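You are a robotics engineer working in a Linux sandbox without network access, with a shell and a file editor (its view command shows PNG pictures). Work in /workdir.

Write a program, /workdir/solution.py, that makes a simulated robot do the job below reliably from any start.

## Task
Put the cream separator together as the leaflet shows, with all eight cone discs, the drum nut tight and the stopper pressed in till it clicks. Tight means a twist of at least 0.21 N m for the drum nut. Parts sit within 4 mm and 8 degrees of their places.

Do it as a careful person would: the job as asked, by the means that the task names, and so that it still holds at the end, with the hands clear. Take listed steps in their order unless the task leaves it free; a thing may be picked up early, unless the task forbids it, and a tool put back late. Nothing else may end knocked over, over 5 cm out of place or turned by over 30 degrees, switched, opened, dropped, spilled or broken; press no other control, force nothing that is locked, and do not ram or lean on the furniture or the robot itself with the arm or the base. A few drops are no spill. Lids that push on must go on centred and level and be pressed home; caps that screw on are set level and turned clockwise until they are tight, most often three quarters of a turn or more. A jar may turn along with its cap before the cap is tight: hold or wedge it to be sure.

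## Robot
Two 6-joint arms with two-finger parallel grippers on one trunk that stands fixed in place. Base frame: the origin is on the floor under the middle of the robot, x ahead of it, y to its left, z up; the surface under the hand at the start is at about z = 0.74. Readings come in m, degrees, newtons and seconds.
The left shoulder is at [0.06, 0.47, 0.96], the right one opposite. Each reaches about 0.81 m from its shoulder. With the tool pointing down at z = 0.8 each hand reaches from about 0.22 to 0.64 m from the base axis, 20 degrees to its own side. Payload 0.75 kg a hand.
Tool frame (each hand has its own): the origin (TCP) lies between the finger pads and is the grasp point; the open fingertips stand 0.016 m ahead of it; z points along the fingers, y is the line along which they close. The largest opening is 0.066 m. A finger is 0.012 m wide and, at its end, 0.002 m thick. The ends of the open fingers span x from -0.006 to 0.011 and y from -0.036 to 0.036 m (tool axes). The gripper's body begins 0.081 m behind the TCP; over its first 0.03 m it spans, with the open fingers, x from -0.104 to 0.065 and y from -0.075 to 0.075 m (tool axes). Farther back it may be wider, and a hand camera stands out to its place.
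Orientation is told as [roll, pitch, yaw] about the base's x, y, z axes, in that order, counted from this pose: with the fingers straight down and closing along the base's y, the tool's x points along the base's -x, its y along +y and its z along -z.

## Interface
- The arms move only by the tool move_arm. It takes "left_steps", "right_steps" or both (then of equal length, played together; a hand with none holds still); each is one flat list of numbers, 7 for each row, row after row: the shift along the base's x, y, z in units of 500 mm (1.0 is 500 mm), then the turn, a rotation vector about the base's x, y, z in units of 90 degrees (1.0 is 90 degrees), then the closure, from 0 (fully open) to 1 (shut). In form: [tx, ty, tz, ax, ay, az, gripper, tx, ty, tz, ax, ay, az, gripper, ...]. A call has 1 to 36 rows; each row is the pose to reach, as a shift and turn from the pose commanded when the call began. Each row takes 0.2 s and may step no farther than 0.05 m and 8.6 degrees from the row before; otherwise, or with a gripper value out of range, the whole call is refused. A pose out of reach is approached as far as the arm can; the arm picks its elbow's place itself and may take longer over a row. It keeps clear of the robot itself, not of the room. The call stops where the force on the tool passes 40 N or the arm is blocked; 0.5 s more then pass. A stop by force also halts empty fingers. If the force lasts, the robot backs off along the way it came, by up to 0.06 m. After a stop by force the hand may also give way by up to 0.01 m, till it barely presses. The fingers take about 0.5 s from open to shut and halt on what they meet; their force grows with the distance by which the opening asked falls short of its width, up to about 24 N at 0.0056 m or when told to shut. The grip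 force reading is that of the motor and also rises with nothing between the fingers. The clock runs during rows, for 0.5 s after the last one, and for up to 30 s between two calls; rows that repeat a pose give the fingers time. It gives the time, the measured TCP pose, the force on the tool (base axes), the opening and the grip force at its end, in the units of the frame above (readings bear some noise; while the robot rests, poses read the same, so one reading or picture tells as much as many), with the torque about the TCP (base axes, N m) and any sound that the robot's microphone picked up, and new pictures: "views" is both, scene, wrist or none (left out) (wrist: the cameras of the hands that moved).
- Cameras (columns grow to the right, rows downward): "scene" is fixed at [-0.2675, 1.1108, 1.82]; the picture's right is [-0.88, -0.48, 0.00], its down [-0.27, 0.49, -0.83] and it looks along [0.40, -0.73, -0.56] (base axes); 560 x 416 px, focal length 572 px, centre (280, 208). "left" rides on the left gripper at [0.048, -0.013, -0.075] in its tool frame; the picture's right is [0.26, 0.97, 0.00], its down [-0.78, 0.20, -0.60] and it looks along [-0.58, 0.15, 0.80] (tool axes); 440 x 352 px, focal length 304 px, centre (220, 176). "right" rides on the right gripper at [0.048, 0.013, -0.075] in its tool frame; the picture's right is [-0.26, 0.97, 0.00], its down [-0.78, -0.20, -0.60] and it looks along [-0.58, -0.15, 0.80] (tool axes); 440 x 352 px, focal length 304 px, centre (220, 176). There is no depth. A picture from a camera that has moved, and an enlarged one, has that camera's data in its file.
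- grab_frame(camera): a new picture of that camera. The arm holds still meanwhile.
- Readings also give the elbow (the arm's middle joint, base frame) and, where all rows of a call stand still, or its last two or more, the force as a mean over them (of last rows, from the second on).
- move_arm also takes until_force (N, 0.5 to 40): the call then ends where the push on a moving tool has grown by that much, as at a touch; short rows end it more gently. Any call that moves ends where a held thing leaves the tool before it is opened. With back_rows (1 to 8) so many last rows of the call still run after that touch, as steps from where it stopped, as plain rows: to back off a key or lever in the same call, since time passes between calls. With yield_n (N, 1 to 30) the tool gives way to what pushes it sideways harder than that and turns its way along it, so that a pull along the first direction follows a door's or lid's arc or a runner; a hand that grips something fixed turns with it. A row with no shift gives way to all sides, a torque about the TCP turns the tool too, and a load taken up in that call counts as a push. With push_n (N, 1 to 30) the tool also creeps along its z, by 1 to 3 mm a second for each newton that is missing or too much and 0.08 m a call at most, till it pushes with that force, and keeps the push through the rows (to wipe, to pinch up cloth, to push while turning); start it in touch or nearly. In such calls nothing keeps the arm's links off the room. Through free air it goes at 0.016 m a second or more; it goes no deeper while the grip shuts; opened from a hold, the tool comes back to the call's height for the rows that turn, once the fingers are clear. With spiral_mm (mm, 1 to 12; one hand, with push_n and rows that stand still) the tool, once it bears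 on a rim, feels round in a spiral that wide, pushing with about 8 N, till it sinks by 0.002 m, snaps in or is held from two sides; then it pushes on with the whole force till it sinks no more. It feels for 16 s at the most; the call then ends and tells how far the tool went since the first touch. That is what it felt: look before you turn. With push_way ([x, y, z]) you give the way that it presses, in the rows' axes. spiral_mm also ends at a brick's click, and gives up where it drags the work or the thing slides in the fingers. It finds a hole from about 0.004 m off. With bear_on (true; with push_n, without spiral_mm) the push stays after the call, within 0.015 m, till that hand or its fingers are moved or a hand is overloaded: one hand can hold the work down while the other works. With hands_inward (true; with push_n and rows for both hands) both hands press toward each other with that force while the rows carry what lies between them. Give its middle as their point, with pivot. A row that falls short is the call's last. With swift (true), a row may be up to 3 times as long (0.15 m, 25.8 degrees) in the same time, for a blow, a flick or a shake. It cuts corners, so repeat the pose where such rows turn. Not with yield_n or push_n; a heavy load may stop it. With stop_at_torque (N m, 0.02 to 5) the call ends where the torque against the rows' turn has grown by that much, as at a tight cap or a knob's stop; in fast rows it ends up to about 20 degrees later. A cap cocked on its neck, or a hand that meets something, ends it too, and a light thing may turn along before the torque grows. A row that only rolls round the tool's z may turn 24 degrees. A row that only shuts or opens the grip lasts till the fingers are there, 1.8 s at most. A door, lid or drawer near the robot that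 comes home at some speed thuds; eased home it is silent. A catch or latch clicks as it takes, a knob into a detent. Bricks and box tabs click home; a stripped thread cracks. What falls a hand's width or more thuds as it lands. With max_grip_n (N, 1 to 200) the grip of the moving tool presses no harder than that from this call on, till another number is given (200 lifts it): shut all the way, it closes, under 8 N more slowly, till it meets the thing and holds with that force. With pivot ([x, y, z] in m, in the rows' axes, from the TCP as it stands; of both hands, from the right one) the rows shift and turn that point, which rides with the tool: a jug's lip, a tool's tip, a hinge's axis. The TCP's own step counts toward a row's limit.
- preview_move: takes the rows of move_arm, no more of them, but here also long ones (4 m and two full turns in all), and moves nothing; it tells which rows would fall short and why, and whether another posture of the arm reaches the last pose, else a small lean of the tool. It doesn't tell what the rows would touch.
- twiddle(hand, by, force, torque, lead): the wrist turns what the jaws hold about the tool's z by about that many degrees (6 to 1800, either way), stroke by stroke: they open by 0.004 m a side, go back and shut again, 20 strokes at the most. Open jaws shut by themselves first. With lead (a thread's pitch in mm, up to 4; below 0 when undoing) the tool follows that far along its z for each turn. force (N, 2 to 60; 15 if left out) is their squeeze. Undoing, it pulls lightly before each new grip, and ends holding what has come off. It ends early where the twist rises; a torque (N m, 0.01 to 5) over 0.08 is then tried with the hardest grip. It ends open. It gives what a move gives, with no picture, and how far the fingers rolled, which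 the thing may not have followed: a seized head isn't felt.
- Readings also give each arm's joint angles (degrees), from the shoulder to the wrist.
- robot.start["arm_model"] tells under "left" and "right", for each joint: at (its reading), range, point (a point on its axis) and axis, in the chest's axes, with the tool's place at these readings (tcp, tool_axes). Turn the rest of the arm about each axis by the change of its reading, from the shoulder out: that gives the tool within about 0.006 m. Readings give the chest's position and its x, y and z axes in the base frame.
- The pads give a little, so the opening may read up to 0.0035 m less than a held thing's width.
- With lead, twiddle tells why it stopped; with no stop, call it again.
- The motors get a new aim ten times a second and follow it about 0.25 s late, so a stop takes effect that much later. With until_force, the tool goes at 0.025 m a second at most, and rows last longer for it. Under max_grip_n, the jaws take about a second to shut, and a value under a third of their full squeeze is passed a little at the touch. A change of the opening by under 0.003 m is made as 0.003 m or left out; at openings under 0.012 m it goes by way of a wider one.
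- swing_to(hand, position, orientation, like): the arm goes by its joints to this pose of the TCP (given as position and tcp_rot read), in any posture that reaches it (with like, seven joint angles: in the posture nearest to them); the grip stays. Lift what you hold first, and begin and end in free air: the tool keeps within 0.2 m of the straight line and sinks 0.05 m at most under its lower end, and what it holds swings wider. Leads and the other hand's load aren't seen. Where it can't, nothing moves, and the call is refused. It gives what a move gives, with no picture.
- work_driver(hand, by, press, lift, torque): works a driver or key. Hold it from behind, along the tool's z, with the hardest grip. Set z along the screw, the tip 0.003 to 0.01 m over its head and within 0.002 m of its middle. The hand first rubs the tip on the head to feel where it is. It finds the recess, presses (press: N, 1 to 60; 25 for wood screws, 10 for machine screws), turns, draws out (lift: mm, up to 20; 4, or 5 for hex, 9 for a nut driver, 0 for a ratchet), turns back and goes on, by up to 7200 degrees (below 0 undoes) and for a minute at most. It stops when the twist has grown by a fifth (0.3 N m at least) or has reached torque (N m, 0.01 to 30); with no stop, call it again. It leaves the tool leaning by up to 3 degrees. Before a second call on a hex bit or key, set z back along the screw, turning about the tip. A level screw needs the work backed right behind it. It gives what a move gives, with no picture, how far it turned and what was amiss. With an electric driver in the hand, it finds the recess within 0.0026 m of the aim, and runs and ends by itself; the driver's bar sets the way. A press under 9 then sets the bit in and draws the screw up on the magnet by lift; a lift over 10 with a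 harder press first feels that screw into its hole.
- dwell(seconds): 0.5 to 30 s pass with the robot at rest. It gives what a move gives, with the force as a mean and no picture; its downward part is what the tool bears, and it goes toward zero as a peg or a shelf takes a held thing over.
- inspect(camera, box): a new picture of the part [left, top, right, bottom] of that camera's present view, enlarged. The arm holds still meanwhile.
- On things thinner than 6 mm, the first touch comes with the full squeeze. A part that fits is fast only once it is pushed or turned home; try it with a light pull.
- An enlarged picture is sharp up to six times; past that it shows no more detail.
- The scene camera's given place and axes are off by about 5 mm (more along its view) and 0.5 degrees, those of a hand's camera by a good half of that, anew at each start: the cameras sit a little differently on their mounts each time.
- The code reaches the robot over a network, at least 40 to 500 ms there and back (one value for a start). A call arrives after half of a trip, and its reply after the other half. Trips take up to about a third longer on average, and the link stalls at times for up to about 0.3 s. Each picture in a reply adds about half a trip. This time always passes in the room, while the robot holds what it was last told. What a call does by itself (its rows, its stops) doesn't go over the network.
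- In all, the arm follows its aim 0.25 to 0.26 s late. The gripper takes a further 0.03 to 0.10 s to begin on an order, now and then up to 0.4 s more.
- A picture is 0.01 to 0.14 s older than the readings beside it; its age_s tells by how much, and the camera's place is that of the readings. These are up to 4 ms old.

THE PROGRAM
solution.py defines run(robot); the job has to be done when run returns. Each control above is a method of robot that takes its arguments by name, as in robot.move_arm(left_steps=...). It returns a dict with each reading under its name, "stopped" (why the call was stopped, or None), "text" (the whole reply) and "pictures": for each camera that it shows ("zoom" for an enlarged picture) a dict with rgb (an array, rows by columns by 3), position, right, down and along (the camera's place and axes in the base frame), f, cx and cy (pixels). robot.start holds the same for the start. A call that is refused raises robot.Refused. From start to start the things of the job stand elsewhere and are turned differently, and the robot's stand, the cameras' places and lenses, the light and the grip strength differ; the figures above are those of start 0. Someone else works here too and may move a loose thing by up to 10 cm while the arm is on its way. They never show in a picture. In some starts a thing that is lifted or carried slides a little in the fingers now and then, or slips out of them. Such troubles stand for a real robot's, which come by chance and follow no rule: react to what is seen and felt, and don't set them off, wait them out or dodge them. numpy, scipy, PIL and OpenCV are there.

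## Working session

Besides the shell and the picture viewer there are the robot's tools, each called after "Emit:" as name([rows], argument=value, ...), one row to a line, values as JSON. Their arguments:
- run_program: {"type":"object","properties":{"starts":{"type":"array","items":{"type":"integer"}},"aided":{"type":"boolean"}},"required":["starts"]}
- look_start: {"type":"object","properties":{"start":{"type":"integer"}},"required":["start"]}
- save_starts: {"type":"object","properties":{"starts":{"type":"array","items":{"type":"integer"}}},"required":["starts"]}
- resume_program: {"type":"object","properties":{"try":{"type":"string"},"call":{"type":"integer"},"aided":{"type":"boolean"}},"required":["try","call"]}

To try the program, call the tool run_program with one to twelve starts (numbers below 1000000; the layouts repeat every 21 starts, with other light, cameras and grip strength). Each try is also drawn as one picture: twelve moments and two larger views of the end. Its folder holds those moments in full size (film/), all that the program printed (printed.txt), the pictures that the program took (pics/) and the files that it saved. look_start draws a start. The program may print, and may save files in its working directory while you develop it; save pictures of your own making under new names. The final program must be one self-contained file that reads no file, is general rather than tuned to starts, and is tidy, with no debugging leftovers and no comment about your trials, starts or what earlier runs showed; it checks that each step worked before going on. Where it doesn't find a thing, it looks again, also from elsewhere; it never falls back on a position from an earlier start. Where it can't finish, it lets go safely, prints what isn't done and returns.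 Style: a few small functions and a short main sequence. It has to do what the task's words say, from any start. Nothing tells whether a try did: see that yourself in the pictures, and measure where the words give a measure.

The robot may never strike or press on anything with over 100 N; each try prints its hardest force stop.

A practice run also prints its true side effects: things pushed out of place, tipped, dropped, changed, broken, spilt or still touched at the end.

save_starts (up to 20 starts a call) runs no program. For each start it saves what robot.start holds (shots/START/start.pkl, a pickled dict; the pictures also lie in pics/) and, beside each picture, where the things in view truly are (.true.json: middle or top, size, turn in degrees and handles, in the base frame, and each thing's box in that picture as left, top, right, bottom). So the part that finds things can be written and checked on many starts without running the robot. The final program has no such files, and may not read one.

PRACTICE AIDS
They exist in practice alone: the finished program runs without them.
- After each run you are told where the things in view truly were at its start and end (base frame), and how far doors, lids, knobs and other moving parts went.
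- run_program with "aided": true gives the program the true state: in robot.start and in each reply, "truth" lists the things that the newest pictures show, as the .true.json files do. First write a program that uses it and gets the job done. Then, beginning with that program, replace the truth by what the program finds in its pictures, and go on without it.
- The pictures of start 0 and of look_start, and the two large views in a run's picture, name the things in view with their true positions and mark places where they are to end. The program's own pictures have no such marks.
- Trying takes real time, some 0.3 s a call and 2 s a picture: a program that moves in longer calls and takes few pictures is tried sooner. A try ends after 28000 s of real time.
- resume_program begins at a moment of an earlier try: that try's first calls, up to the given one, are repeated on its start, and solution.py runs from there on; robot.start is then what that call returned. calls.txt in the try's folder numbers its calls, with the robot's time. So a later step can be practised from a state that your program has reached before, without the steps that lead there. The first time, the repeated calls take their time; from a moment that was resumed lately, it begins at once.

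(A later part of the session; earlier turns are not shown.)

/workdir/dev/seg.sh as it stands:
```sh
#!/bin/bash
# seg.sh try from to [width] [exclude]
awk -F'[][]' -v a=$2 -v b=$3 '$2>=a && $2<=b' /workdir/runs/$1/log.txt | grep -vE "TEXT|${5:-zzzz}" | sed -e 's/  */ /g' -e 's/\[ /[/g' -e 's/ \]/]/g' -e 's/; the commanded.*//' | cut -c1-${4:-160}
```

View /tmp/m.png

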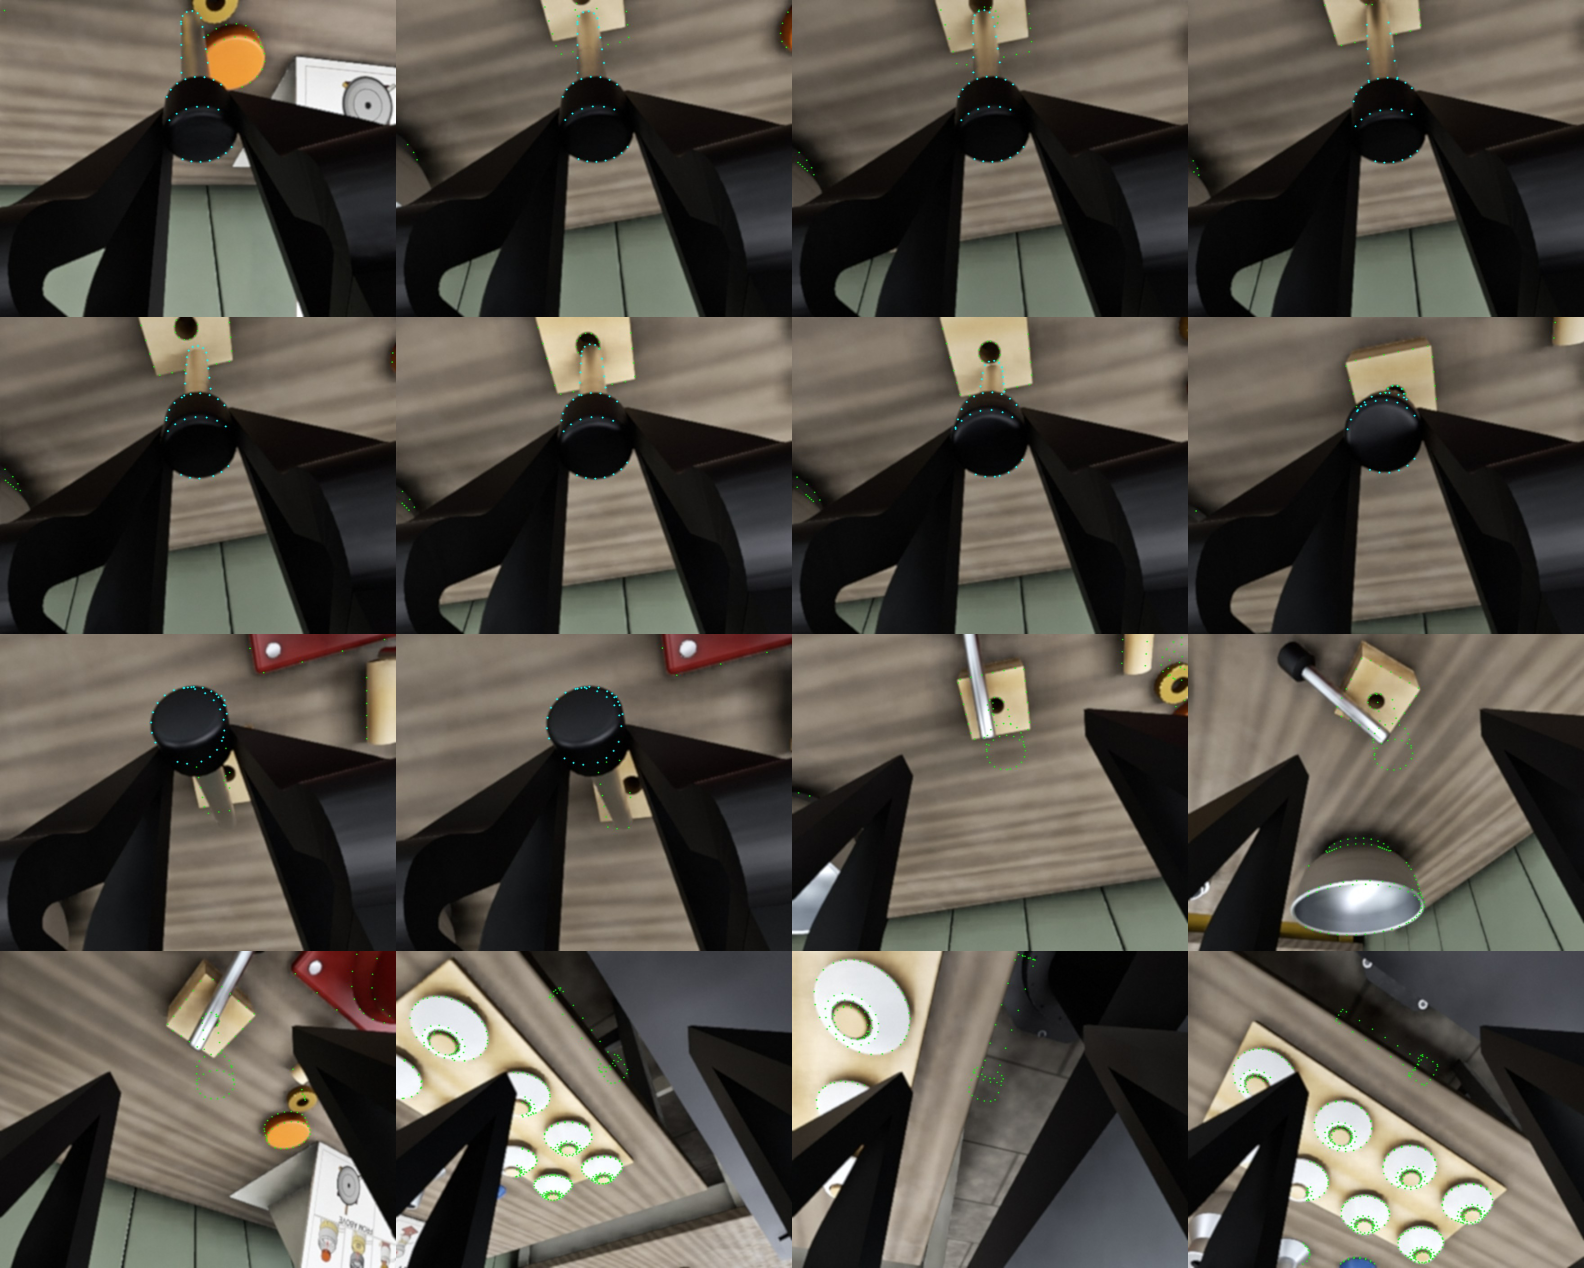

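```bash
cd /workdir; dev/seg.sh 047_start45 85 175 125 | head -48; echo; dev/seg.sh 046_start24 1405 1490 150 "settle|truth|PRESS" | head -50
```

```text
[85] look l free sup 0.82/262 ch [-6.2 -2.9 0.1 -0. -0. 2.8] drum nut rel [129.5 153.6 0.] lean [-0.1 0.] | 
[85] MOVE stopper [0.66, -0.298, 0.743] right cost 17.7 tilt 45 side 1 az 72 24 to mark [0.68, -0.006]
[86] grip 66.0 -> 66.0 0.0 moved [-2.4 0.2 -0.9]
[88] go right [3. 50. 56. 48. 64. -88.] err [0.2 -1.6 3.2] 3.7s
[89] look r free sup 0.67/194 ch [-0. 0.2 0.4 0.9 -0.6 -0.1] stopper rel [138.1 -151.4 3.8] lean [-0.3 -0.8] | 
[90] straight to z 124.5 err [-0.2 3.5 0.6] F [2.7, 0.7, 3.4] gap 39.1 
[91] settle [-0.2 3.5 0.6] -> [0.2 -0.8 -0.3] rot [0. 0.1 0.] calls 1 F [-1.1, 2.0, 2.7]
[92] straight to z 106.5 err [0. -1.2 0.3] F [3.0, -0.7, 4.1] gap 39.1 
[93] settle [0. -1.2 0.3] -> [0.3 0.4 0.] rot [0.4 -0.4 0.3] calls 1 F [3.1, -0.3, 3.4]
[94] look r free sup 0.65/288 ch [-0.5 -1. 0.6 -0. 0.1 -0.8] stopper rel [137.5 -152.5 4.3] lean [-0.2 -0.8] | 
[97] settle [0.7 0.9 -1.8] -> [0.4 -0.7 -0.1] rot [-0.7 0.2 0.7] calls 3 F [-7.1, -1.0, 2.6]
[98] grip 0.0 -> 22.0 33.0 moved [0.5 0. -0.2]
[100] go right [40. 64. 36. -30. 29. 36.] err [-0.5 -1.1 0.6] 2.7s
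[101] straight to z 119.3 err [-0.1 2.2 -1.3] F [3.8, 4.4, 2.4] gap 22.3 foot 18.5
[103] settle [0.1 2.7 0.] -> [-0.5 -1.6 -5.3] rot [-0.3 0.2 -0.5] calls 2 F [-4.8, -5.0, 3.2]
[104] straight to z 111.7 err [0.5 1.2 3.2] F [-1.0, 0.1, 2.6] gap 22.3 foot 15.4
[109] settle [1. 1.5 9.4] -> [1.8 0.8 2.7] rot [0.4 -0.8 0.2] calls 5 F [-9.0, -9.7, 2.7]
[110] straight to z 105.7 err [-0.1 -2.8 -2.3] F [1.4, 1.2, -5.5] gap 22.3 foot 3.5
[111] straight to z 105.7 err [-0.8 5. 4.4] F [-9.5, -10.3, 4.2] gap 22.0 foot 10.6
[112] straight to z 133.1 err [-1.8 0.2 -3.4] F [13.5, 15.5, -8.1] gap 22.0 foot 30.0
[114] go right [3. 49. 55. 47. 66. -86.] err [1.8 -3.3 1.3] 2.5s
[115] straight to z 144.6 err [-0.5 -1.2 -0.1] F [1.5, -0.3, 3.4] gap 22.3 foot 41.9
[121] settle [-0.6 -1.2 2.] -> [1.3 -1.6 1.3] rot [-0.4 -0.6 1.3] calls 6 F [-9.9, -0.8, 1.4]
[123] settle [1.3 -1.6 0.] -> [1.5 1. 1.3] rot [-0.1 -0.3 0.7] calls 2 F [0.6, 0.0, 0.1]
[124] straight to z 133.0 err [1.8 2.7 5.] F [10.6, 0.1, 7.5] gap 22.3 foot 35.6
[126] settle [2.4 4.3 0.] -> [0.8 0.1 -0.4] rot [0.5 -0.4 0.4] calls 2 F [-2.0, 0.5, 6.9]
[127] straight to z 125.7 err [1.4 1.7 11.6] F [8.1, -0.1, 14.8] gap 22.3 foot 34.8
[129] straight to z 144.6 err [-3.3 -1.6 -6.6] F [2.6, 0.1, -5.7] gap 22.0 foot 35.4
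[130] straight to z 144.6 err [0.1 0.5 3.6] F [-5.6, 1.0, -4.0] gap 22.0 foot 45.6
[136] settle [0.2 0.7 6.6] -> [-0.3 0.8 -0.3] rot [0.3 -0.1 0.7] calls 6 F [-14.2, -0.5, 1.1]
[136] settle [-0.3 0.8 0.] -> [-0.3 0.8 0.] rot [0.3 -0.1 0.7] calls 0 F [-14.2, -0.5, 1.1]
[137] straight to z 129.3 err [0.7 2.4 8.2] F [5.6, -0.7, 8.8] gap 22.3 foot 35.0
[139] settle [1.3 3.8 0.] -> [0.5 0.6 -0.1] rot [-0.3 -0. -0.4] calls 2 F [-8.7, -0.2, 10.3]
[140] straight to z 125.5 err [1.5 1.7 11.4] F [-9.4, -1.3, 15.7] gap 22.3 foot 34.3
[142] straight to z 144.1 err [-0.8 -2.7 -6.6] F [5.5, 1.0, -3.8] gap 22.3 foot 34.8
[143] straight to z 144.1 err [1.5 -1.2 -1.] F [16.2, 1.4, -2.3] gap 22.3 foot 40.5
[146] settle [1.1 -1.3 2.] -> [-0.4 -0.3 -0.8] rot [0.3 -0. -0.5] calls 3 F [19.1, 1.3, -3.0]
[146] settle [-0.4 -0.3 0.] -> [-0.4 -0.3 0.] rot [0.3 -0. -0.5] calls 0 F [19.1, 1.3, -3.0]
[147] straight to z 128.3 err [1.9 1.9 8.8] F [-10.8, -1.7, 5.4] gap 22.3 foot 34.6
[149] straight to z 144.3 err [-2.2 -1.3 -6.9] F [7.8, -0.1, -5.0] gap 22.0 foot 34.7
[150] straight to z 144.3 err [-0.7 0.9 -2.2] F [-2.7, 0.3, -4.6] gap 22.0 foot 39.5
[150] settle [0.4 -0. 0.8] -> [0.4 -0. 0.8] rot [-0. 0.5 0.3] calls 0 F [-2.7, 0.3, -4.6]
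[150] settle [0.4 -0. 0.] -> [0.4 -0. 0.] rot [-0. 0.5 0.3] calls 0 F [-2.7, 0.3, -4.6]
[151] straight to z 130.1 err [1.8 -0.6 7.] F [18.0, 0.6, 0.9] gap 22.3 foot 34.6
[153] settle [2.7 0.3 0.] -> [0.1 -0.6 -0.2] rot [0.2 -0.5 0.4] calls 2 F [5.2, 0.5, -0.3]
[154] straight to z 124.9 err [1.6 2.3 11.7] F [-14.9, -0.7, 10.3] gap 22.3 foot 34.1
[156] straight to z 143.8 err [-1.8 -0.1 -6.5] F [18.9, 2.0, -2.5] gap 22.3 foot 34.6
[157] straight to z 143.8 err [-1. 0.6 -0.7] F [10.2, 1.0, -3.2] gap 22.3 foot 40.5

[1407] grip 0.0 -> 21.8 33.2 moved [0.4 0.1 3.4]
[1409] look r held sup 0.65/170 ch [-2.3 0.2 -4. -0.4 -3.3 -0.5] stopper rel [128.6 -157.6 57.1] lean [0.4 2.6] | 
[1410] go right [24. 15. 58. 32. 65. 141.] err [-0.9 -2.1 1.7] 3.3s
[1411] look r held sup 0.81/163 ch [1.1 3.2 0.4 -1.5 0.8 -1.3] stopper rel [4.3 -3.6 357.9] lean [-1.4 1.8] | peg:0.41/123/1
[1412] straight to z 440.8 err [-1.7 1.8 1.8] F [-1.0, 0.0, 3.3] gap 21.8 foot 343.3
[1415] straight to z 429.7 err [0.6 -0.1 3.5] F [15.8, 6.3, 6.4] gap 21.8 foot 334.0
[1416] straight to z 421.2 err [0.4 2. 0.1] F [14.0, 6.0, 5.6] gap 21.8 foot 322.1
[1419] straight to z 407.9 err [-0.5 0.9 5.8] F [11.9, 6.0, 5.1] gap 21.8 foot 314.5
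[1422] straight to z 398.9 err [-0.1 0. 0.9] F [13.5, 5.4, 5.3] gap 21.8 foot 300.6
[1423] straight to z 387.9 err [0.8 -0.1 -1.8] F [13.3, 7.5, 4.7] gap 21.8 foot 286.8
[1424] straight to z 382.3 err [1.4 -0. 2.5] F [13.0, 4.6, 2.8] gap 21.8 foot 285.5
[1427] straight to z 382.3 err [0.3 -0.8 -1.5] F [-10.6, -4.7, -3.9] gap 21.8 foot 281.5
[1428] look r held sup 0.78/163 ch [-0.5 -0.3 -0.5 0.1 -0.4 0.2] stopper rel [3. 1.1 281.7] lean [0.4 0.5] | peg:0.29/112/1
[1437] straight to z 368.6 err [2.4 0.5 5.6] F [10.7, 4.0, 7.0] gap 21.8 foot 274.9
[1440] straight to z 362.3 err [-0.7 1.1 11.4] F [0.6, -0.4, 12.0] gap 21.8 foot 274.7
[1442] look r held sup 0.77/176 ch [-2.3 -1.5 -2.8 0.9 -2.3 0.5] stopper rel [1.5 4. 274.8] lean [0.9 -0.1] | peg:0.39/113/0
[1443] straight to z 380.9 err [-1.9 -1.4 -6.8] F [3.5, 1.4, -1.9] gap 21.8 foot 274.9
[1444] look r held sup 0.78/167 ch [1.2 0.4 1.2 -0. 1.1 -0.2] stopper rel [1.6 0.1 275.1] lean [-0.1 0.4] | peg:0.50/118/0
[1453] straight to z 366.0 err [1. 1.7 7.7] F [4.9, 0.9, 11.2] gap 21.8 foot 275.0
[1456] straight to z 361.8 err [-0.6 0.4 11.6] F [1.7, 1.6, 12.2] gap 21.8 foot 274.7
[1458] look r held sup 0.73/172 ch [-0.7 0.2 -1.2 -0.2 -0.8 -0.] stopper rel [4.1 3.8 274.8] lean [-0.7 -0.5] | peg:0.42/111/0
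[1459] straight to z 380.6 err [-0.4 -0.9 -7.2] F [-9.2, -2.9, -2.1] gap 21.8 foot 274.7
[1460] look r held sup 0.75/167 ch [1.7 -0. 2.5 -1.2 1.9 0.9] stopper rel [3.5 3.1 274.5] lean [-0.2 -1.1] | peg:0.41/109/0
[1469] straight to z 365.8 err [0. -0.2 7.9] F [10.3, 3.5, 7.8] gap 21.8 foot 274.8
[1471] straight to z 362.0 err [0.3 1.9 11.6] F [-2.2, -1.7, 10.7] gap 21.8 foot 274.7
[1473] look r held sup 0.85/169 ch [2.8 -3.5 1.1 2.6 2. 0.8] stopper rel [5.4 10.6 276.7] lean [-0.2 -4.1] | bowl:0.50/390/0 peg:0.45/122/0
[1474] straight to z 382.2 err [-0.7 2.4 -7.6] F [-9.4, -4.1, -2.4] gap 21.8 foot 276.4
[1475] look r held sup 0.86/164 ch [3.5 -0.7 3.5 0.6 3.2 0.2] stopper rel [4.4 8.4 276.7] lean [-0.4 -2.4] | peg:0.35/127/1
[1483] straight to z 366.6 err [2. 1.2 8.1] F [11.4, 3.9, 6.9] gap 21.8 foot 276.6
[1486] straight to z 360.7 err [1.3 1.6 -1.9] F [-2.6, -2.9, 1.4] gap 21.8 foot 260.7
[1488] look r held sup 0.89/163 ch [-0.9 -0.7 -1.1 0.6 -0.8 0.1] stopper rel [3.2 4.4 260.8] lean [0.5 0.4] | peg:0.46/130/0
```

```bash
cd /workdir; wc -l src/*.py; cat src/a_head.py src/c_arm.py
```

```text
   83 src/a_head.py
   44 src/b_kin.py
  241 src/c_arm.py
  231 src/d_parts.py
  291 src/e_vision.py
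  156 src/f_plan.py
  251 src/g_bench.py
  194 src/h_plan.py
  331 src/i_work.py
  103 src/j_job.py
 1925 total
"""Puts the cream separator together.

The hand cameras find every part by fitting its outline to the pictures. The same fits calibrate the soft arms.
Each part is then picked, measured in the hand, set in its place and checked there.
"""
import contextlib
import copy
import dataclasses
import functools
import itertools
from dataclasses import dataclass

import cv2
import numpy as np
from scipy.spatial import ConvexHull
from scipy.spatial.transform import Rotation

MM, DEG = 1e-3, np.pi / 180
TABLE = 0.74
X, Y, Z = np.eye(3)


class Trouble(Exception):
    """A step did not work."""


# ---------------------------------------------------------------- geometry

def turn(vector):
    return cv2.Rodrigues(np.asarray(vector, float))[0]


def turn_between(start, end):
    return cv2.Rodrigues(end[:3, :3] @ start[:3, :3].T)[0].ravel()


def frame(position=(0, 0, 0), rotation=np.eye(3)):
    pose = np.eye(4)
    pose[:3, :3], pose[:3, 3] = rotation, position
    return pose


def nudged(pose, shift, spin=(0, 0, 0)):
    return frame(pose[:3, 3] + shift, turn(spin) @ pose[:3, :3])


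def between(start, end, part):
    return nudged(start, part * (end[:3, 3] - start[:3, 3]), part * turn_between(start, end))


def strides(start, end, length, angle):
    """How many steps of at most this length and angle lie between two poses."""
    return max(np.linalg.norm(end[:3, 3] - start[:3, 3]) / length, np.linalg.norm(turn_between(start, end)) / angle)


def apply(pose, points):
    return points @ pose[:3, :3].T + pose[:3, 3]


def inverse(pose):
    return frame(-pose[:3, :3].T @ pose[:3, 3], pose[:3, :3].T)


def unit(vectors):
    return vectors / (np.linalg.norm(vectors, axis=-1, keepdims=True) + 1e-12)


def wrap(angle, period=2 * np.pi):
    return (angle + period / 2) % period - period / 2


def heading(angle):
    return np.array([np.cos(angle), np.sin(angle), 0.0])


def bearing(vector):
    return np.arctan2(vector[1], vector[0])


def pointing(yaw, tilt=0.0, roll=0.0):
    """Tool axes with the fingers down, leant by tilt towards the direction yaw and by roll to its left."""
    return turn(yaw * Z) @ turn(-tilt * Y) @ turn(roll * X) @ np.diag([-1.0, 1, -1])


# ---------------------------------------------------------------- estimation

class Filter:
    """One Gaussian over the errors of both arms and the poses of all things."""

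    def __init__(self):
        self.mean, self.cov = np.zeros(0), np.zeros((0, 0))

    def add(self, spread):
        slots = np.arange(len(self.mean), len(self.mean) + len(spread))
        self.mean, self.cov = np.pad(self.mean, (0, len(spread))), np.pad(self.cov, (0, len(spread)))
        self.forget(slots, spread)
        return slots

    def forget(self, slots, spread, keep=0.0):
        self.mean[slots] *= keep
        self.cov[slots] *= keep
        self.cov[:, slots] *= keep
        self.cov[slots, slots] += (1 - keep ** 2) * np.square(spread)

    def update(self, jacobian, prior, change, posterior):
        gain = np.linalg.solve(prior, jacobian @ self.cov).T
        self.mean += gain @ change
        self.cov -= gain @ (prior - posterior) @ gain.T
        self.cov = (self.cov + self.cov.T) / 2


# ---------------------------------------------------------------- arms

FULL_GAP, REACH = 0.066, 0.585
FRICTION = np.array([0.17, 0.2, 0.5, 0.17, 0.1, 0.37]) * DEG
STICTION, SOFTNESS = 0.3 * DEG, np.array([0, 0.15, 0.16, 0.35, 0.35, 0]) * DEG
DRIFT = np.array([0.06, 0.06, 0.08, 0.15, 0.15, 0.15]) * DEG


class Arm:
    """One arm: its calibration, and moves that allow for the friction in its joints."""

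    def __init__(self, robot, name, belief):
        self.robot, self.name, self.belief = robot, name, belief
        self.side = 1 if name == "right" else -1
        self.shoulder = np.array([0.06, -0.47 * self.side, 0.96])
        self.zero = belief.add(np.array([1, 1, 1, 2, 2, 4]) * DEG)
        self.sag = belief.add(np.array([0, 0.05, 0.1, 0.3, 0.3, 0]) * DEG)
        self.drift = belief.add(DRIFT)
        self.foot = belief.add(np.full(3, 1.5 * MM))
        self.mount = belief.add([3 * MM] * 3 + [0.3 * DEG] * 3)
        self.visited = np.zeros(6)
        self.read(robot.start)
        self.lens = inverse(chain(self.joints, self.shoulder)[2]) @ camera_pose(robot.start["pictures"][name])
        self.slack, self.closure, self.retreat = np.zeros(6), 0.0, Z
        self.aim = self.command(self.joints)

    def read(self, reply):
        roll, pitch, yaw = np.radians(reply[self.name + "_tcp_rot"])
        self.joints = solve(frame(reply[self.name + "_position"], pointing(yaw, -pitch, roll)), self.shoulder)
        self.gap, self.reply = reply[self.name + "_finger_gap"], reply
        self.visit(self.joints)

    def force(self):
        return np.array(self.reply[self.name + "_ft_force"])

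    def visit(self, joints):
        """The part of the joints' error that depends on posture fades with the way from where it was seen."""
        self.belief.forget(self.drift, DRIFT, keep=np.exp(-np.abs(joints - self.visited).sum() / 1.5))
        self.visited = joints

    def error(self, joints):
        mean = self.belief.mean
        return mean[self.zero] + mean[self.drift] + mean[self.sag] * gravity_torques(*chain(joints, self.shoulder))

    def tool(self, joints=None):
        """The tool's true pose at these joint readings."""
        joints = self.joints if joints is None else joints
        return chain(joints + self.error(joints), self.shoulder + self.belief.mean[self.foot])[2]

    def camera_in_tool(self):
        mount = self.belief.mean[self.mount]
        return nudged(self.lens, mount[:3], mount[3:])

    def joints_for(self, pose):
        joints = solve(pose, self.shoulder + self.belief.mean[self.foot])
        return joints - self.error(joints - self.belief.mean[self.zero])

    def jacobian(self, point, slots, joints=None):
        """How a frame that rides with the tool at this point moves with the state; slots hold its own error."""
        joints = self.joints if joints is None else joints
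        axes, places, tool = chain(joints + self.error(joints), self.shoulder + self.belief.mean[self.foot])
        by_joint = np.hstack([np.cross(axes, point - places), axes]).T
        result = np.zeros((6, len(self.belief.mean)))
        result[:, self.zero] = result[:, self.drift] = by_joint
        result[:, self.sag] = by_joint * gravity_torques(*chain(joints, self.shoulder))
        result[:3, self.foot] = np.eye(3)
        result[:, slots] = np.kron(np.eye(2), tool[:3, :3])
        return result

    def friction(self, joints):
        band = FRICTION.copy()
        band[1] += 0.07 * DEG * abs(gravity_torques(*chain(joints, self.shoulder))[1])
        return band

    def command(self, joints, lead=0.0):
        """The pose to ask for, so that the soft joints come to these readings and have a lead to spare."""
        return chain(joints + lead + self.slack - SOFTNESS * gravity_torques(*chain(joints, self.shoulder)), self.shoulder)[2]

    def lead(self):
        """By how much each joint is asked to go further than it is."""
        return solve(self.aim, self.shoulder) - solve(self.command(self.joints), self.shoulder)

    def send(self, aims, **options):
        """Runs through commanded poses, and tells whether it got to the last."""
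        aims = [between(start, end, part) for start, end in zip([self.aim, *aims], aims)
                for part in np.linspace(0, 1, int(strides(start, end, 46 * MM, 8 * DEG)) + 2)[1:]]
        if len(aims) > 36:
            return self.send(aims[:24], **options) and self.send(aims[24:], **options)
        rows = [[*(aim[:3, 3] - self.aim[:3, 3]) / 0.5, *turn_between(self.aim, aim) / (90 * DEG), self.closure]
                for aim in aims]
        try:
            self.read(self.robot.move_arm(**{self.name + "_steps": np.ravel(rows).tolist()}, **options))
        except self.robot.Refused as refusal:
            raise Trouble(f"a move was refused: {refusal}") from None
        stop, short = self.reply["stopped"], "out of reach" in self.reply["text"]
        self.aim = self.command(self.joints) if stop or short else aims[-1]
        if stop and "torque" not in stop:
            raise Trouble(f"the {self.name} arm stopped: {stop}")
        return not (stop or short)

    def stay(self, rows=1, **options):
        self.send([self.aim] * rows, **options)

    def play(self, path, touching=False, **options):
        """Runs through joint readings, aiming ahead of each by the friction, and tells whether it got through.

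        Where the aim lies further ahead than friction explains, that is taken for sag, or in touch for a push.
        """
        for first in range(0, len(path), 36):
            furthest, band, travel, aims = self.joints, self.friction(path[-1]), np.zeros(6), []
            lead = np.clip(self.lead(), -band - STICTION, band + STICTION)
            self.slack += 0 if touching else self.lead() - lead
            for goal in path[first:first + 36]:
                step = goal - furthest
                moving = (step * lead > 0) | (np.abs(step) > 0.3 * band)
                ahead = 0.8 * band if touching else np.maximum(np.sign(step) * lead, 0.8 * band)
                lead = np.where(moving, np.sign(step) * ahead, lead)
                travel = np.where(moving, np.where(step * travel > 0, travel, 0) + step, travel)
                furthest = np.where(moving, goal, furthest)
                aims.append(self.command(goal, lead))
            if not self.send(aims, **options):
                return False
            made = np.abs(travel) - np.sign(travel) * (goal - self.joints)
            slid = (made > np.maximum(0.6 * np.abs(travel), 2.5 * STICTION)) & (not touching)
            self.slack += slid * (self.lead() - np.sign(travel) * band)
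        return True

    def ease(self):
        """Stops pushing on what the tool touches."""
        self.play([self.joints], touching=True)

    def bear_down(self, pose, point):
        """Presses down with a point of the tool, harder and harder, till something clicks, and tells whether it did.

        The joints are asked for as much more as they will give, so that the tool does not wander from the pose.
        """
        bias, floor, pose = np.zeros(6), pose[2, 3] - 4 * MM, pose.copy()
        for force in range(4, 50, 2):
            pose[2, 3] = self.tool()[2, 3]
            goal = self.joints_for(pose)
            bias += 0.7 * (goal - self.joints)
            give = SOFTNESS * force * self.jacobian(apply(pose, point), self.mount)[2, self.zero]
            self.send([self.command(goal + bias - give)] * 2)
            clicked = "snap" in self.reply["text"] or "click" in self.reply["text"]
            if clicked or self.tool()[2, 3] < floor or np.linalg.norm(self.force()) > 36:
                break
        self.send([between(self.aim, self.command(goal), part) for part in easing(3)])
        return clicked

    def straight(self, pose, step=10 * MM, **options):
        """Moves the tool along a straight line."""
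        start = self.tool()
        parts = easing(strides(start, pose, step, 5 * DEG))
        self.play([self.joints_for(between(start, pose, part)) for part in parts], **options)

    def rise(self, level):
        """Lifts the tool along its line of retreat to a level, drawing it in where the reach asks for it."""
        start = self.tool()[2, 3]
        parts = easing(max(level - start, 0) / (12 * MM))
        self.play([self.raised(self.joints, start + part * (level - start), self.retreat) for part in parts])

    def raised(self, joints, level, way=Z):
        pose = self.tool(joints)
        pose[:3, 3] += max(level - pose[2, 3], 0) * way
        wrist = pose[:3, 3] - pose[:3, 2] * LINKS[5, 2] - self.shoulder
        pose[:2, 3] -= wrist[:2] * max(0, 1 - np.sqrt(max(REACH ** 2 - wrist[2] ** 2, 0.04)) / np.hypot(*wrist[:2]))
        return self.joints_for(pose)

    def settle(self, pose, point=(0, 0, 0), across=0.7 * MM, upward=1.5 * MM, tries=5):
        """Brings a point of the tool's frame to where the pose has it, moving only the joints that pay."""
        scale = 1 / np.array([across, across, upward, 1.2 * DEG, 1.2 * DEG, 2.5 * DEG])
        for _ in range(tries):
            tool, band, lead = self.tool(), self.friction(self.joints), self.lead()
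            here = apply(tool, np.array(point))
            error = scale * np.concatenate([apply(pose, np.array(point)) - here, turn_between(tool, pose)])
            slopes = scale[:, None] * self.jacobian(here, self.mount)[:, self.zero]
            if error @ error < 1.5:
                return
            if abs(self.force()[2]) > 15:
                return self.ease()
            best, least = None, error @ error
            for chosen in itertools.product((0, 1), repeat=6):
                step = np.linalg.lstsq(slopes * chosen, error, rcond=None)[0] * chosen
                slack = np.clip(band - np.sign(step) * lead, 0, None)
                scatter = np.linalg.norm(slopes, axis=0) * (0.04 * DEG + 0.15 * slack) * chosen
                cost = np.sum((error - slopes @ step) ** 2) + scatter @ scatter
                if cost < least:
                    best, least = step, cost
            if best is None:
                return
            self.play([self.joints + best * min(1, 6 * DEG / np.abs(best).max())])

    def grip(self, gap, **options):
        self.closure = float(np.clip(1 - gap / FULL_GAP, 0, 1))
        self.stay(2, **options)

    def sweep(self, start, goal, step=28 * MM):
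        """Rows that ease from one set of joint readings to another."""
        probes = [chain(start + (goal - start) * part, self.shoulder)[2] for part in np.linspace(0, 1, 7)]
        rows = max(strides(a, b, step, 6 * DEG) for a, b in zip(probes, probes[1:]))
        return [start + (goal - start) * part for part in easing(6 * rows)]


def easing(rows):
    """Parts of a way, no longer than one in so many, with a gentle start and end."""
    speeds = np.concatenate([[0.5], np.ones(int(rows)), [0.5, 0.15]])
    return np.cumsum(speeds) / speeds.sum()


def camera_pose(picture):
    left, _, right = np.linalg.svd(np.column_stack([picture["right"], picture["down"], picture["along"]]))
    return frame(picture["position"], left @ right)
```

```bash
cd /workdir; cat src/i_work.py
```

```text
# ---------------------------------------------------------------- handling

STAGE, TIGHT = 12 * MM, 0.27
PECKS = [0 * X] * 2 + [radius * MM * heading(2.4 * i) for i, radius in enumerate(np.linspace(1, 3, 10))]


def grasp(thing, hold, shift=0 * Z, turned=0.0):
    """The tool's pose for taking a thing, or shifted from there and turned clockwise round it."""
    pose = thing.stance() @ hand_on(thing.kind, hold.tilt, hold.side, hold.taking - turned)
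    return nudged(pose, shift + digging(pose, opening(thing.kind)) * Z)


def line_up(bench, thing, hold):
    """The line along which the hand comes and goes.

    It is upright or, where that is crowded, runs along the fingers, which may also come a little more from the side.
    """
    def cost(way, swerve):
        stops = [arm.joints_for(grasp(thing, hold, part * headroom(kind) * way, swerve)) for part in (0, 0.5, 1)]
        return sum(strain(joints) + crowding(*room(arm, joints, opening(kind), points)) for joints in stops)

    arm, kind, points = hold.arm, thing.kind, bench.points(without=thing)
    if thing.stand or hold.place.has(thing):
        return Z
    along = Z - np.tan(np.clip(hold.tilt, -60 * DEG, 60 * DEG)) * heading(hold.taking)
    way, swerve = min(itertools.product((Z, along), (0, 4 * DEG, -4 * DEG)),
                      key=lambda option: cost(*option) + 4 * (option[0] is along) + 4 * bool(option[1]))
    hold.taking -= swerve
    return way


def confirm(bench, thing, arm, shift):
    if not bench.look(arm, thing, shift, (0.5, 0.5, 3)):
        raise Trouble(f"the {thing.name} is not where it was")


def close_on(bench, thing, hold):
    """Brings the open fingers, which are about a thing, to their exact place and shuts them."""
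    arm, width = hold.arm, thing.kind.grip[3]
    confirm(bench, thing, arm, (2, 2, 0.5))
    pose = grasp(thing, hold)
    arm.settle(pose, (PAD, 0, TIP), 1 * MM, 0.8 * MM)
    arm.grip(0)
    if abs(arm.gap - width + 1.2 * MM) > min(3 * MM, 0.45 * width):
        raise Trouble(f"the fingers missed the {thing.name}")
    centred = apply(pose, (inverse(pose) @ arm.tool())[:3, 3] * [1, 0, 1])
    thing.suppose(inverse(frame(centred, arm.tool()[:3, :3])) @ thing.pose(), (0.7, 0.5, 0.7), (1, 1, 1), arm)


def take(bench, thing, hold):
    """Grips a thing."""
    arm, kind, way = hold.arm, thing.kind, line_up(bench, thing, hold)
    arm.grip(FULL_GAP)
    bench.go(arm, arm.joints_for(grasp(thing, hold, headroom(kind) * way)))
    arm.retreat = way
    confirm(bench, thing, arm, (4, 4, 0.5))
    arm.closure = 1 - opening(kind) / FULL_GAP
    for height in (headroom(kind) - HOVER + 5 * MM, 0):
        arm.straight(grasp(thing, hold, height * way), step=8 * MM)
        arm.settle(grasp(thing, hold, height * way), (PAD, 0, TIP), 1 * MM, 2 * MM)
    close_on(bench, thing, hold)


def measure_held(bench, thing, hold):
    if hold.arm.gap < 0.4 * thing.kind.grip[3]:
        raise Trouble(f"the {thing.name} has slipped out")
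    if hold.place.anchor.name == "block":
        hold.place.anchor.doubt((1, 1, 0), (0, 0, 2))
    if not hold.blind:
        spin = (0.4, 0.4, 2) if foot_unseen(thing.kind, hold.tilt) else (3, 4, 6 if thing.kind.grip[0] else 2)
        bench.look(hold.arm, thing, (1.5, 0.6, 2.5), spin)


def tool_for(thing, hold, level, offset=0 * X):
    """The tool's pose that has the held thing upright over its place, with the foot at this level."""
    local = thing.local()
    rotation = hand_on(thing.kind, hold.tilt, hold.side, hold.putting)[:3, :3]
    rotation = turn(np.cross(rotation @ local[:3, 2], Z)) @ rotation
    if hold.place.yaw is not None:
        rotation = turn((hold.place.yaw - bearing(rotation @ local[:3, 0])) * Z) @ rotation
    rotation = turn(hold.place.slant * heading(hold.putting - np.pi / 2)) @ rotation
    return frame(hold.place.at(level) + offset - rotation @ local[:3, 3], rotation)


def twist(thing, hold, angle, level, **options):
    """Turns the held thing clockwise about its axis, aiming its foot at a level."""
    path, rows = [], max(round(abs(angle) / (6 * DEG)), 1)
    for _ in range(rows):
        hold.putting -= angle / rows
        path.append(hold.arm.joints_for(tool_for(thing, hold, level)))
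    hold.arm.play(path, touching=True, **options)


def descend(thing, hold, goal, offset=0 * X, press=0.0):
    """Lets a held thing down to a level in short stages, or till it catches."""
    arm = hold.arm
    while thing.level() > goal + 2 * MM:
        arm.settle(tool_for(thing, hold, thing.level(), offset), thing.local()[:3, 3], upward=3 * MM, tries=2)
        level = thing.level()
        aim = max(level - STAGE, goal - press)
        arm.straight(tool_for(thing, hold, aim, offset), step=4 * MM)
        if level - thing.level() < 0.3 * (level - aim):
            return


def bring(bench, thing, hold):
    """Lifts a gripped thing and carries it to just over where its close fit begins."""
    arm, place = hold.arm, hold.place
    if place.has(thing):
        arm.straight(tool_for(thing, hold, thing.highest() + 1 * MM + thing.kind.radius * place.slant), step=3 * MM)
        return
    around = [other.level() + other.kind.height for other in bench.things
              if other is not thing and np.linalg.norm((other.place() - thing.place())[:2]) < 0.03]
    if hold.blind and thing.stand:
        thing.stand.suppose(frame([*thing.place()[:2], TABLE], thing.stand.pose()[:3, :3]), (1, 1, 0.5))
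    arm.rise(arm.tool()[2, 3] + max([thing.level(), *around]) - thing.level() + HOVER)
    thing.stand = None
    measure_held(bench, thing, hold)
    bench.go(arm, arm.joints_for(tool_for(thing, hold, place.top + HOVER)))
    measure_held(bench, thing, hold)
    arm.straight(tool_for(thing, hold, place.top + 7 * MM + 0.5 * thing.kind.radius * place.slant), step=6 * MM)
    descend(thing, hold, max(place.entry, place.seat) + 6 * MM)


def lower(bench, thing, hold):
    """Lets a held thing down into its place. Where it catches, it is lifted a little and tried again just beside."""
    arm, place = hold.arm, hold.place
    goal, mouth, level = place.release or place.seat, max(place.entry, place.seat), thing.level()
    level = max(level - 2 * MM, mouth + 4 * MM) if level > mouth - 2 * MM else level
    for offset in PECKS:
        measure_held(bench, thing, hold)
        arm.settle(tool_for(thing, hold, level, offset), thing.local()[:3, 3], 0.5 * MM, 2 * MM, tries=6)
        descend(thing, hold, goal, offset, (1 if place.release else 4) * MM)
        if place.twist and not place.fasten:
            find_key(thing, hold)
        arm.ease()
        measure_held(bench, thing, hold)
        if thing.highest() < goal + 4.5 * MM:
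            return
        level = thing.highest() + 4 * MM
        for _ in range(3):
            if thing.highest() < level - 1.5 * MM:
                arm.straight(tool_for(thing, hold, level + 3 * MM, offset), step=4 * MM)
    raise Trouble(f"the {thing.name} does not go into its place")


def nest(bench, thing, hold):
    """Dips the ring's low edge into the drum base and brings it close to the wall, so that the rest can follow."""
    arm, place, uphill = hold.arm, hold.place, heading(hold.putting)
    for shift, level in ((3, place.entry + 3 * MM), (2, place.release), (-1, place.release)):
        measure_held(bench, thing, hold)
        pose = tool_for(thing, hold, level, shift * MM * uphill)
        if shift > 0:
            arm.straight(pose, step=3 * MM)
        arm.settle(pose, thing.local()[:3, 3], 0.5 * MM, 1 * MM)


def tuck(bench, thing, place):
    """Wipes the ring's high side off the wall of the drum base, inwards with the shut fingertips."""
    arm, kind, high = bench.right, thing.kind, bearing(-thing.pose()[:3, 2])
    stance = frame(place.at(place.release - 3 * MM))
    costs = hold_costs(arm, kind, stance, HOVER, 0, bench.points(without=thing))
    costs += 20 * wrap(AZIMUTHS + np.array([[90], [-90]]) * DEG - high) ** 2
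    i, j, k = np.unravel_index(costs.argmin(), costs.shape)
    hand, outward = hand_on(kind, TILTS[i], (1, -1)[j], AZIMUTHS[k]), heading(AZIMUTHS[k] + (90, -90)[j] * DEG)
    bench.go(arm, arm.joints_for(nudged(stance @ hand, 25 * MM * Z)))
    bench.look(arm, thing, (1, 1, 1), (2, 2, 1))
    arm.grip(0)
    for shift, height in ((6.5, 7), (6.5, 0), (-1, 0), (-1, 25)):
        pose = frame(place.at(place.release + (height - 3) * MM) + shift * MM * outward) @ hand
        arm.straight(pose, step=3 * MM, touching=not height)
        if height == 7:
            arm.settle(pose, (PAD, 0, TIP))
    arm.grip(FULL_GAP)
    expect(thing, place)
    if not bench.inspect(thing):
        bench.search(thing)


def find_key(thing, hold):
    """Turns the drum base on the square spindle till it drops."""
    start, seat = hold.putting, hold.place.seat
    while thing.level() > seat + 4 * MM and start - hold.putting < hold.place.twist:
        twist(thing, hold, 16 * DEG, seat)
    if thing.level() > seat + 4 * MM:
        twist(thing, hold, hold.putting - start, hold.place.top + 4 * MM)
    elif hold.putting != start:
        twist(thing, hold, -8 * DEG, seat - 5 * MM)


def regrip(bench, thing, hold):
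    """Opens the fingers on the nut, turns them back to where a stroke begins and grips it anew."""
    arm, level = hold.arm, thing.level()
    turned = (hold.taking - bearing(arm.tool()[:3, 1]) + 100 * DEG) % (2 * np.pi) - 10 * DEG
    hold.putting = hold.taking - turned
    arm.straight(tool_for(thing, hold, level + 0.5 * MM), touching=True)
    thing.suppose(frame(thing.place()), (0.5, 0.5, 0.5))
    arm.grip(opening(thing.kind))
    parts = easing(abs(turned) / (7 * DEG))
    arm.play([arm.joints_for(grasp(thing, hold, 2 * MM * Z, (1 - part) * turned)) for part in parts])
    arm.settle(grasp(thing, hold, 0.5 * MM * Z), (PAD, 0, TIP), 1.5 * MM, 1.5 * MM, tries=2)
    close_on(bench, thing, hold)
    hold.putting = hold.taking


def tighten(bench, thing, hold):
    """Starts the nut on its thread and screws it down, till it stops the hand twice or the fingers long only slip on it."""
    place, stops, slipped = hold.place, 0, 0
    twist(thing, hold, place.twist, thing.level() - 3 * MM, stop_at_torque=TIGHT)
    let_go(hold.arm, thing, thing.level() + thing.kind.height)
    thing.suppose(frame(thing.place()), (1, 1, 1))
    best, stroke = longest_stroke(bench, thing, place)
    vars(hold).update(vars(best))
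    take(bench, thing, hold)
    for _ in range(int(4500 * DEG / stroke)):
        level = thing.level()
        twist(thing, hold, stroke, max(level - 2 * MM, place.seat - 1 * MM), stop_at_torque=TIGHT)
        stops += bool(hold.arm.reply["stopped"]) and level < place.seat + 2.5 * MM
        slipped += stroke * (level < place.seat + 1 * MM)
        if stops == 2 or slipped > 1100 * DEG:
            return
        regrip(bench, thing, hold)
    raise Trouble("the drum nut does not get tight")


def press(bench, thing, hold):
    """Pushes the stopper down till it clicks: in the fingers or, if they slip on it, with their tips on its knob."""
    arm, top = hold.arm, thing.kind.height * Z
    pose = tool_for(thing, hold, hold.place.seat)
    if arm.bear_down(pose, thing.local()[:3, 3]):
        return
    let_go(arm, thing, hold.place.seat + thing.kind.height - 10 * MM)
    expect(thing, hold.place)
    if bench.look(arm, thing, (1, 1, 1), (5, 5, 1)) and thing.lean() < 5 * DEG:
        tip = np.array([PAD + 4 * MM * np.sign(hold.tilt), 0, TIP])
        pose[:3, 3] += apply(thing.pose(), top) - apply(pose, tip)
        arm.grip(8 * MM)
        arm.straight(nudged(pose, 3 * MM * Z), step=4 * MM)
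        arm.settle(nudged(pose, 3 * MM * Z), tip)
        if arm.bear_down(pose, tip):
            return
    raise Trouble("the stopper does not click")


def let_go(arm, thing, level):
    """Opens the fingers a little and lifts them to a level before they open fully."""
    arm.ease()
    if arm.closure == 1:
        arm.grip(min(arm.gap + 10 * MM, FULL_GAP))
    thing.suppose(thing.pose(), (0.5, 0.5, 0.5), (0.3, 0.3, 2))
    arm.rise(TABLE + level + 35 * MM)
    arm.grip(FULL_GAP)


def put(bench, thing, hold):
    """Carries a gripped thing to its place, sets it in and lets go."""
    place = hold.place
    bring(bench, thing, hold)
    (nest if place.slant else lower)(bench, thing, hold)
    if place.fasten:
        place.fasten(bench, thing, hold)
    let_go(hold.arm, thing, max(place.top, place.seat + thing.kind.height))
    expect(thing, place)


def expect(thing, place):
    thing.suppose(frame(place.at(place.seat), turn(thing.yaw() * Z)), (0.5, 0.5, 0.5), (0.3, 0.3, 2))
    thing.stand = place.anchor if place.anchor.name == thing.kind.stand else None


def way_back(thing, hold):
    """The hold that returns a thing to where it is now."""
    place = place_on(thing.stand, thing.kind) if thing.stand else Place(mark(thing.place()), thing.level(), thing.level())
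    return dataclasses.replace(hold, place=place, putting=hold.taking)


def move(bench, thing, hold, work=None):
    """Takes a thing to the hold's place, or works with it and puts it back, and tells whether that went as planned.

    Either way the hands are empty afterwards, and the thing has been seen where it then is.
    """
    back, done = way_back(thing, hold), False
    try:
        take(bench, thing, hold)
        if work:
            bring(bench, thing, hold)
            work()
        put(bench, thing, back if work else hold)
        done = True
    except Trouble as trouble:
        print(trouble)
        arm = hold.arm
        if thing.holder and arm.gap > 0.4 * thing.kind.grip[3] and not hold.place.has(thing):
            with contextlib.suppress(Trouble):
                put(bench, thing, back)
        let_go(arm, thing, max(arm.tool()[2, 3] - TABLE + 20 * MM, thing.level() + thing.kind.height))
        below = [place for place in (hold.place, back.place) if place.aside(thing) < 30 * MM]
        expect(thing, [*below, Place(mark(thing.place()), 0)][0])
    seat = thing.level()
    if (not bench.inspect(thing) or (thing.level() < seat - 2.3 * MM and not done)
            or (thing.stand and thing.lean() > 7 * DEG)):
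        bench.search(thing)
    return done


def push(bench, later, thing):
    """Pushes a thing that no hand can get at along the table, with the stopper as a rod, which first has to be in its block."""
    def stroke():
        arm, level = hold.arm, hold.place.seat
        arm.settle(tool_for(rod, hold, level), rod.local()[:3, 3], upward=1 * MM)
        arm.straight(tool_for(rod, hold, level, way), step=3 * MM)
        thing.suppose(nudged(thing.pose(), way - (GAP - 6 * MM) * unit(way)), (3, 3, 0.5))
        arm.straight(tool_for(rod, hold, level, way - 6 * MM * unit(way)), step=3 * MM)
        arm.straight(tool_for(rod, hold, hold.place.top + HOVER, way - 6 * MM * unit(way)))

    rod = bench.named("stopper")[0]
    if rod is thing:
        return False
    if not rod.stand:
        place = place_on(bench.named("block")[0], rod.kind)
        hold = either_arm(taking_costs(bench, rod), putting_costs(bench, rod, place), place)
        return hold.cost < np.inf and move(bench, rod, hold)
    hold, way = plan_push(bench, later, thing, rod)
    if hold.cost == np.inf:
        return False
    move(bench, rod, hold, stroke)
    if not bench.inspect(thing, (6, 6, 0.5), (0.3, 0.3, 10)):
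        bench.search(thing)
    return True
```

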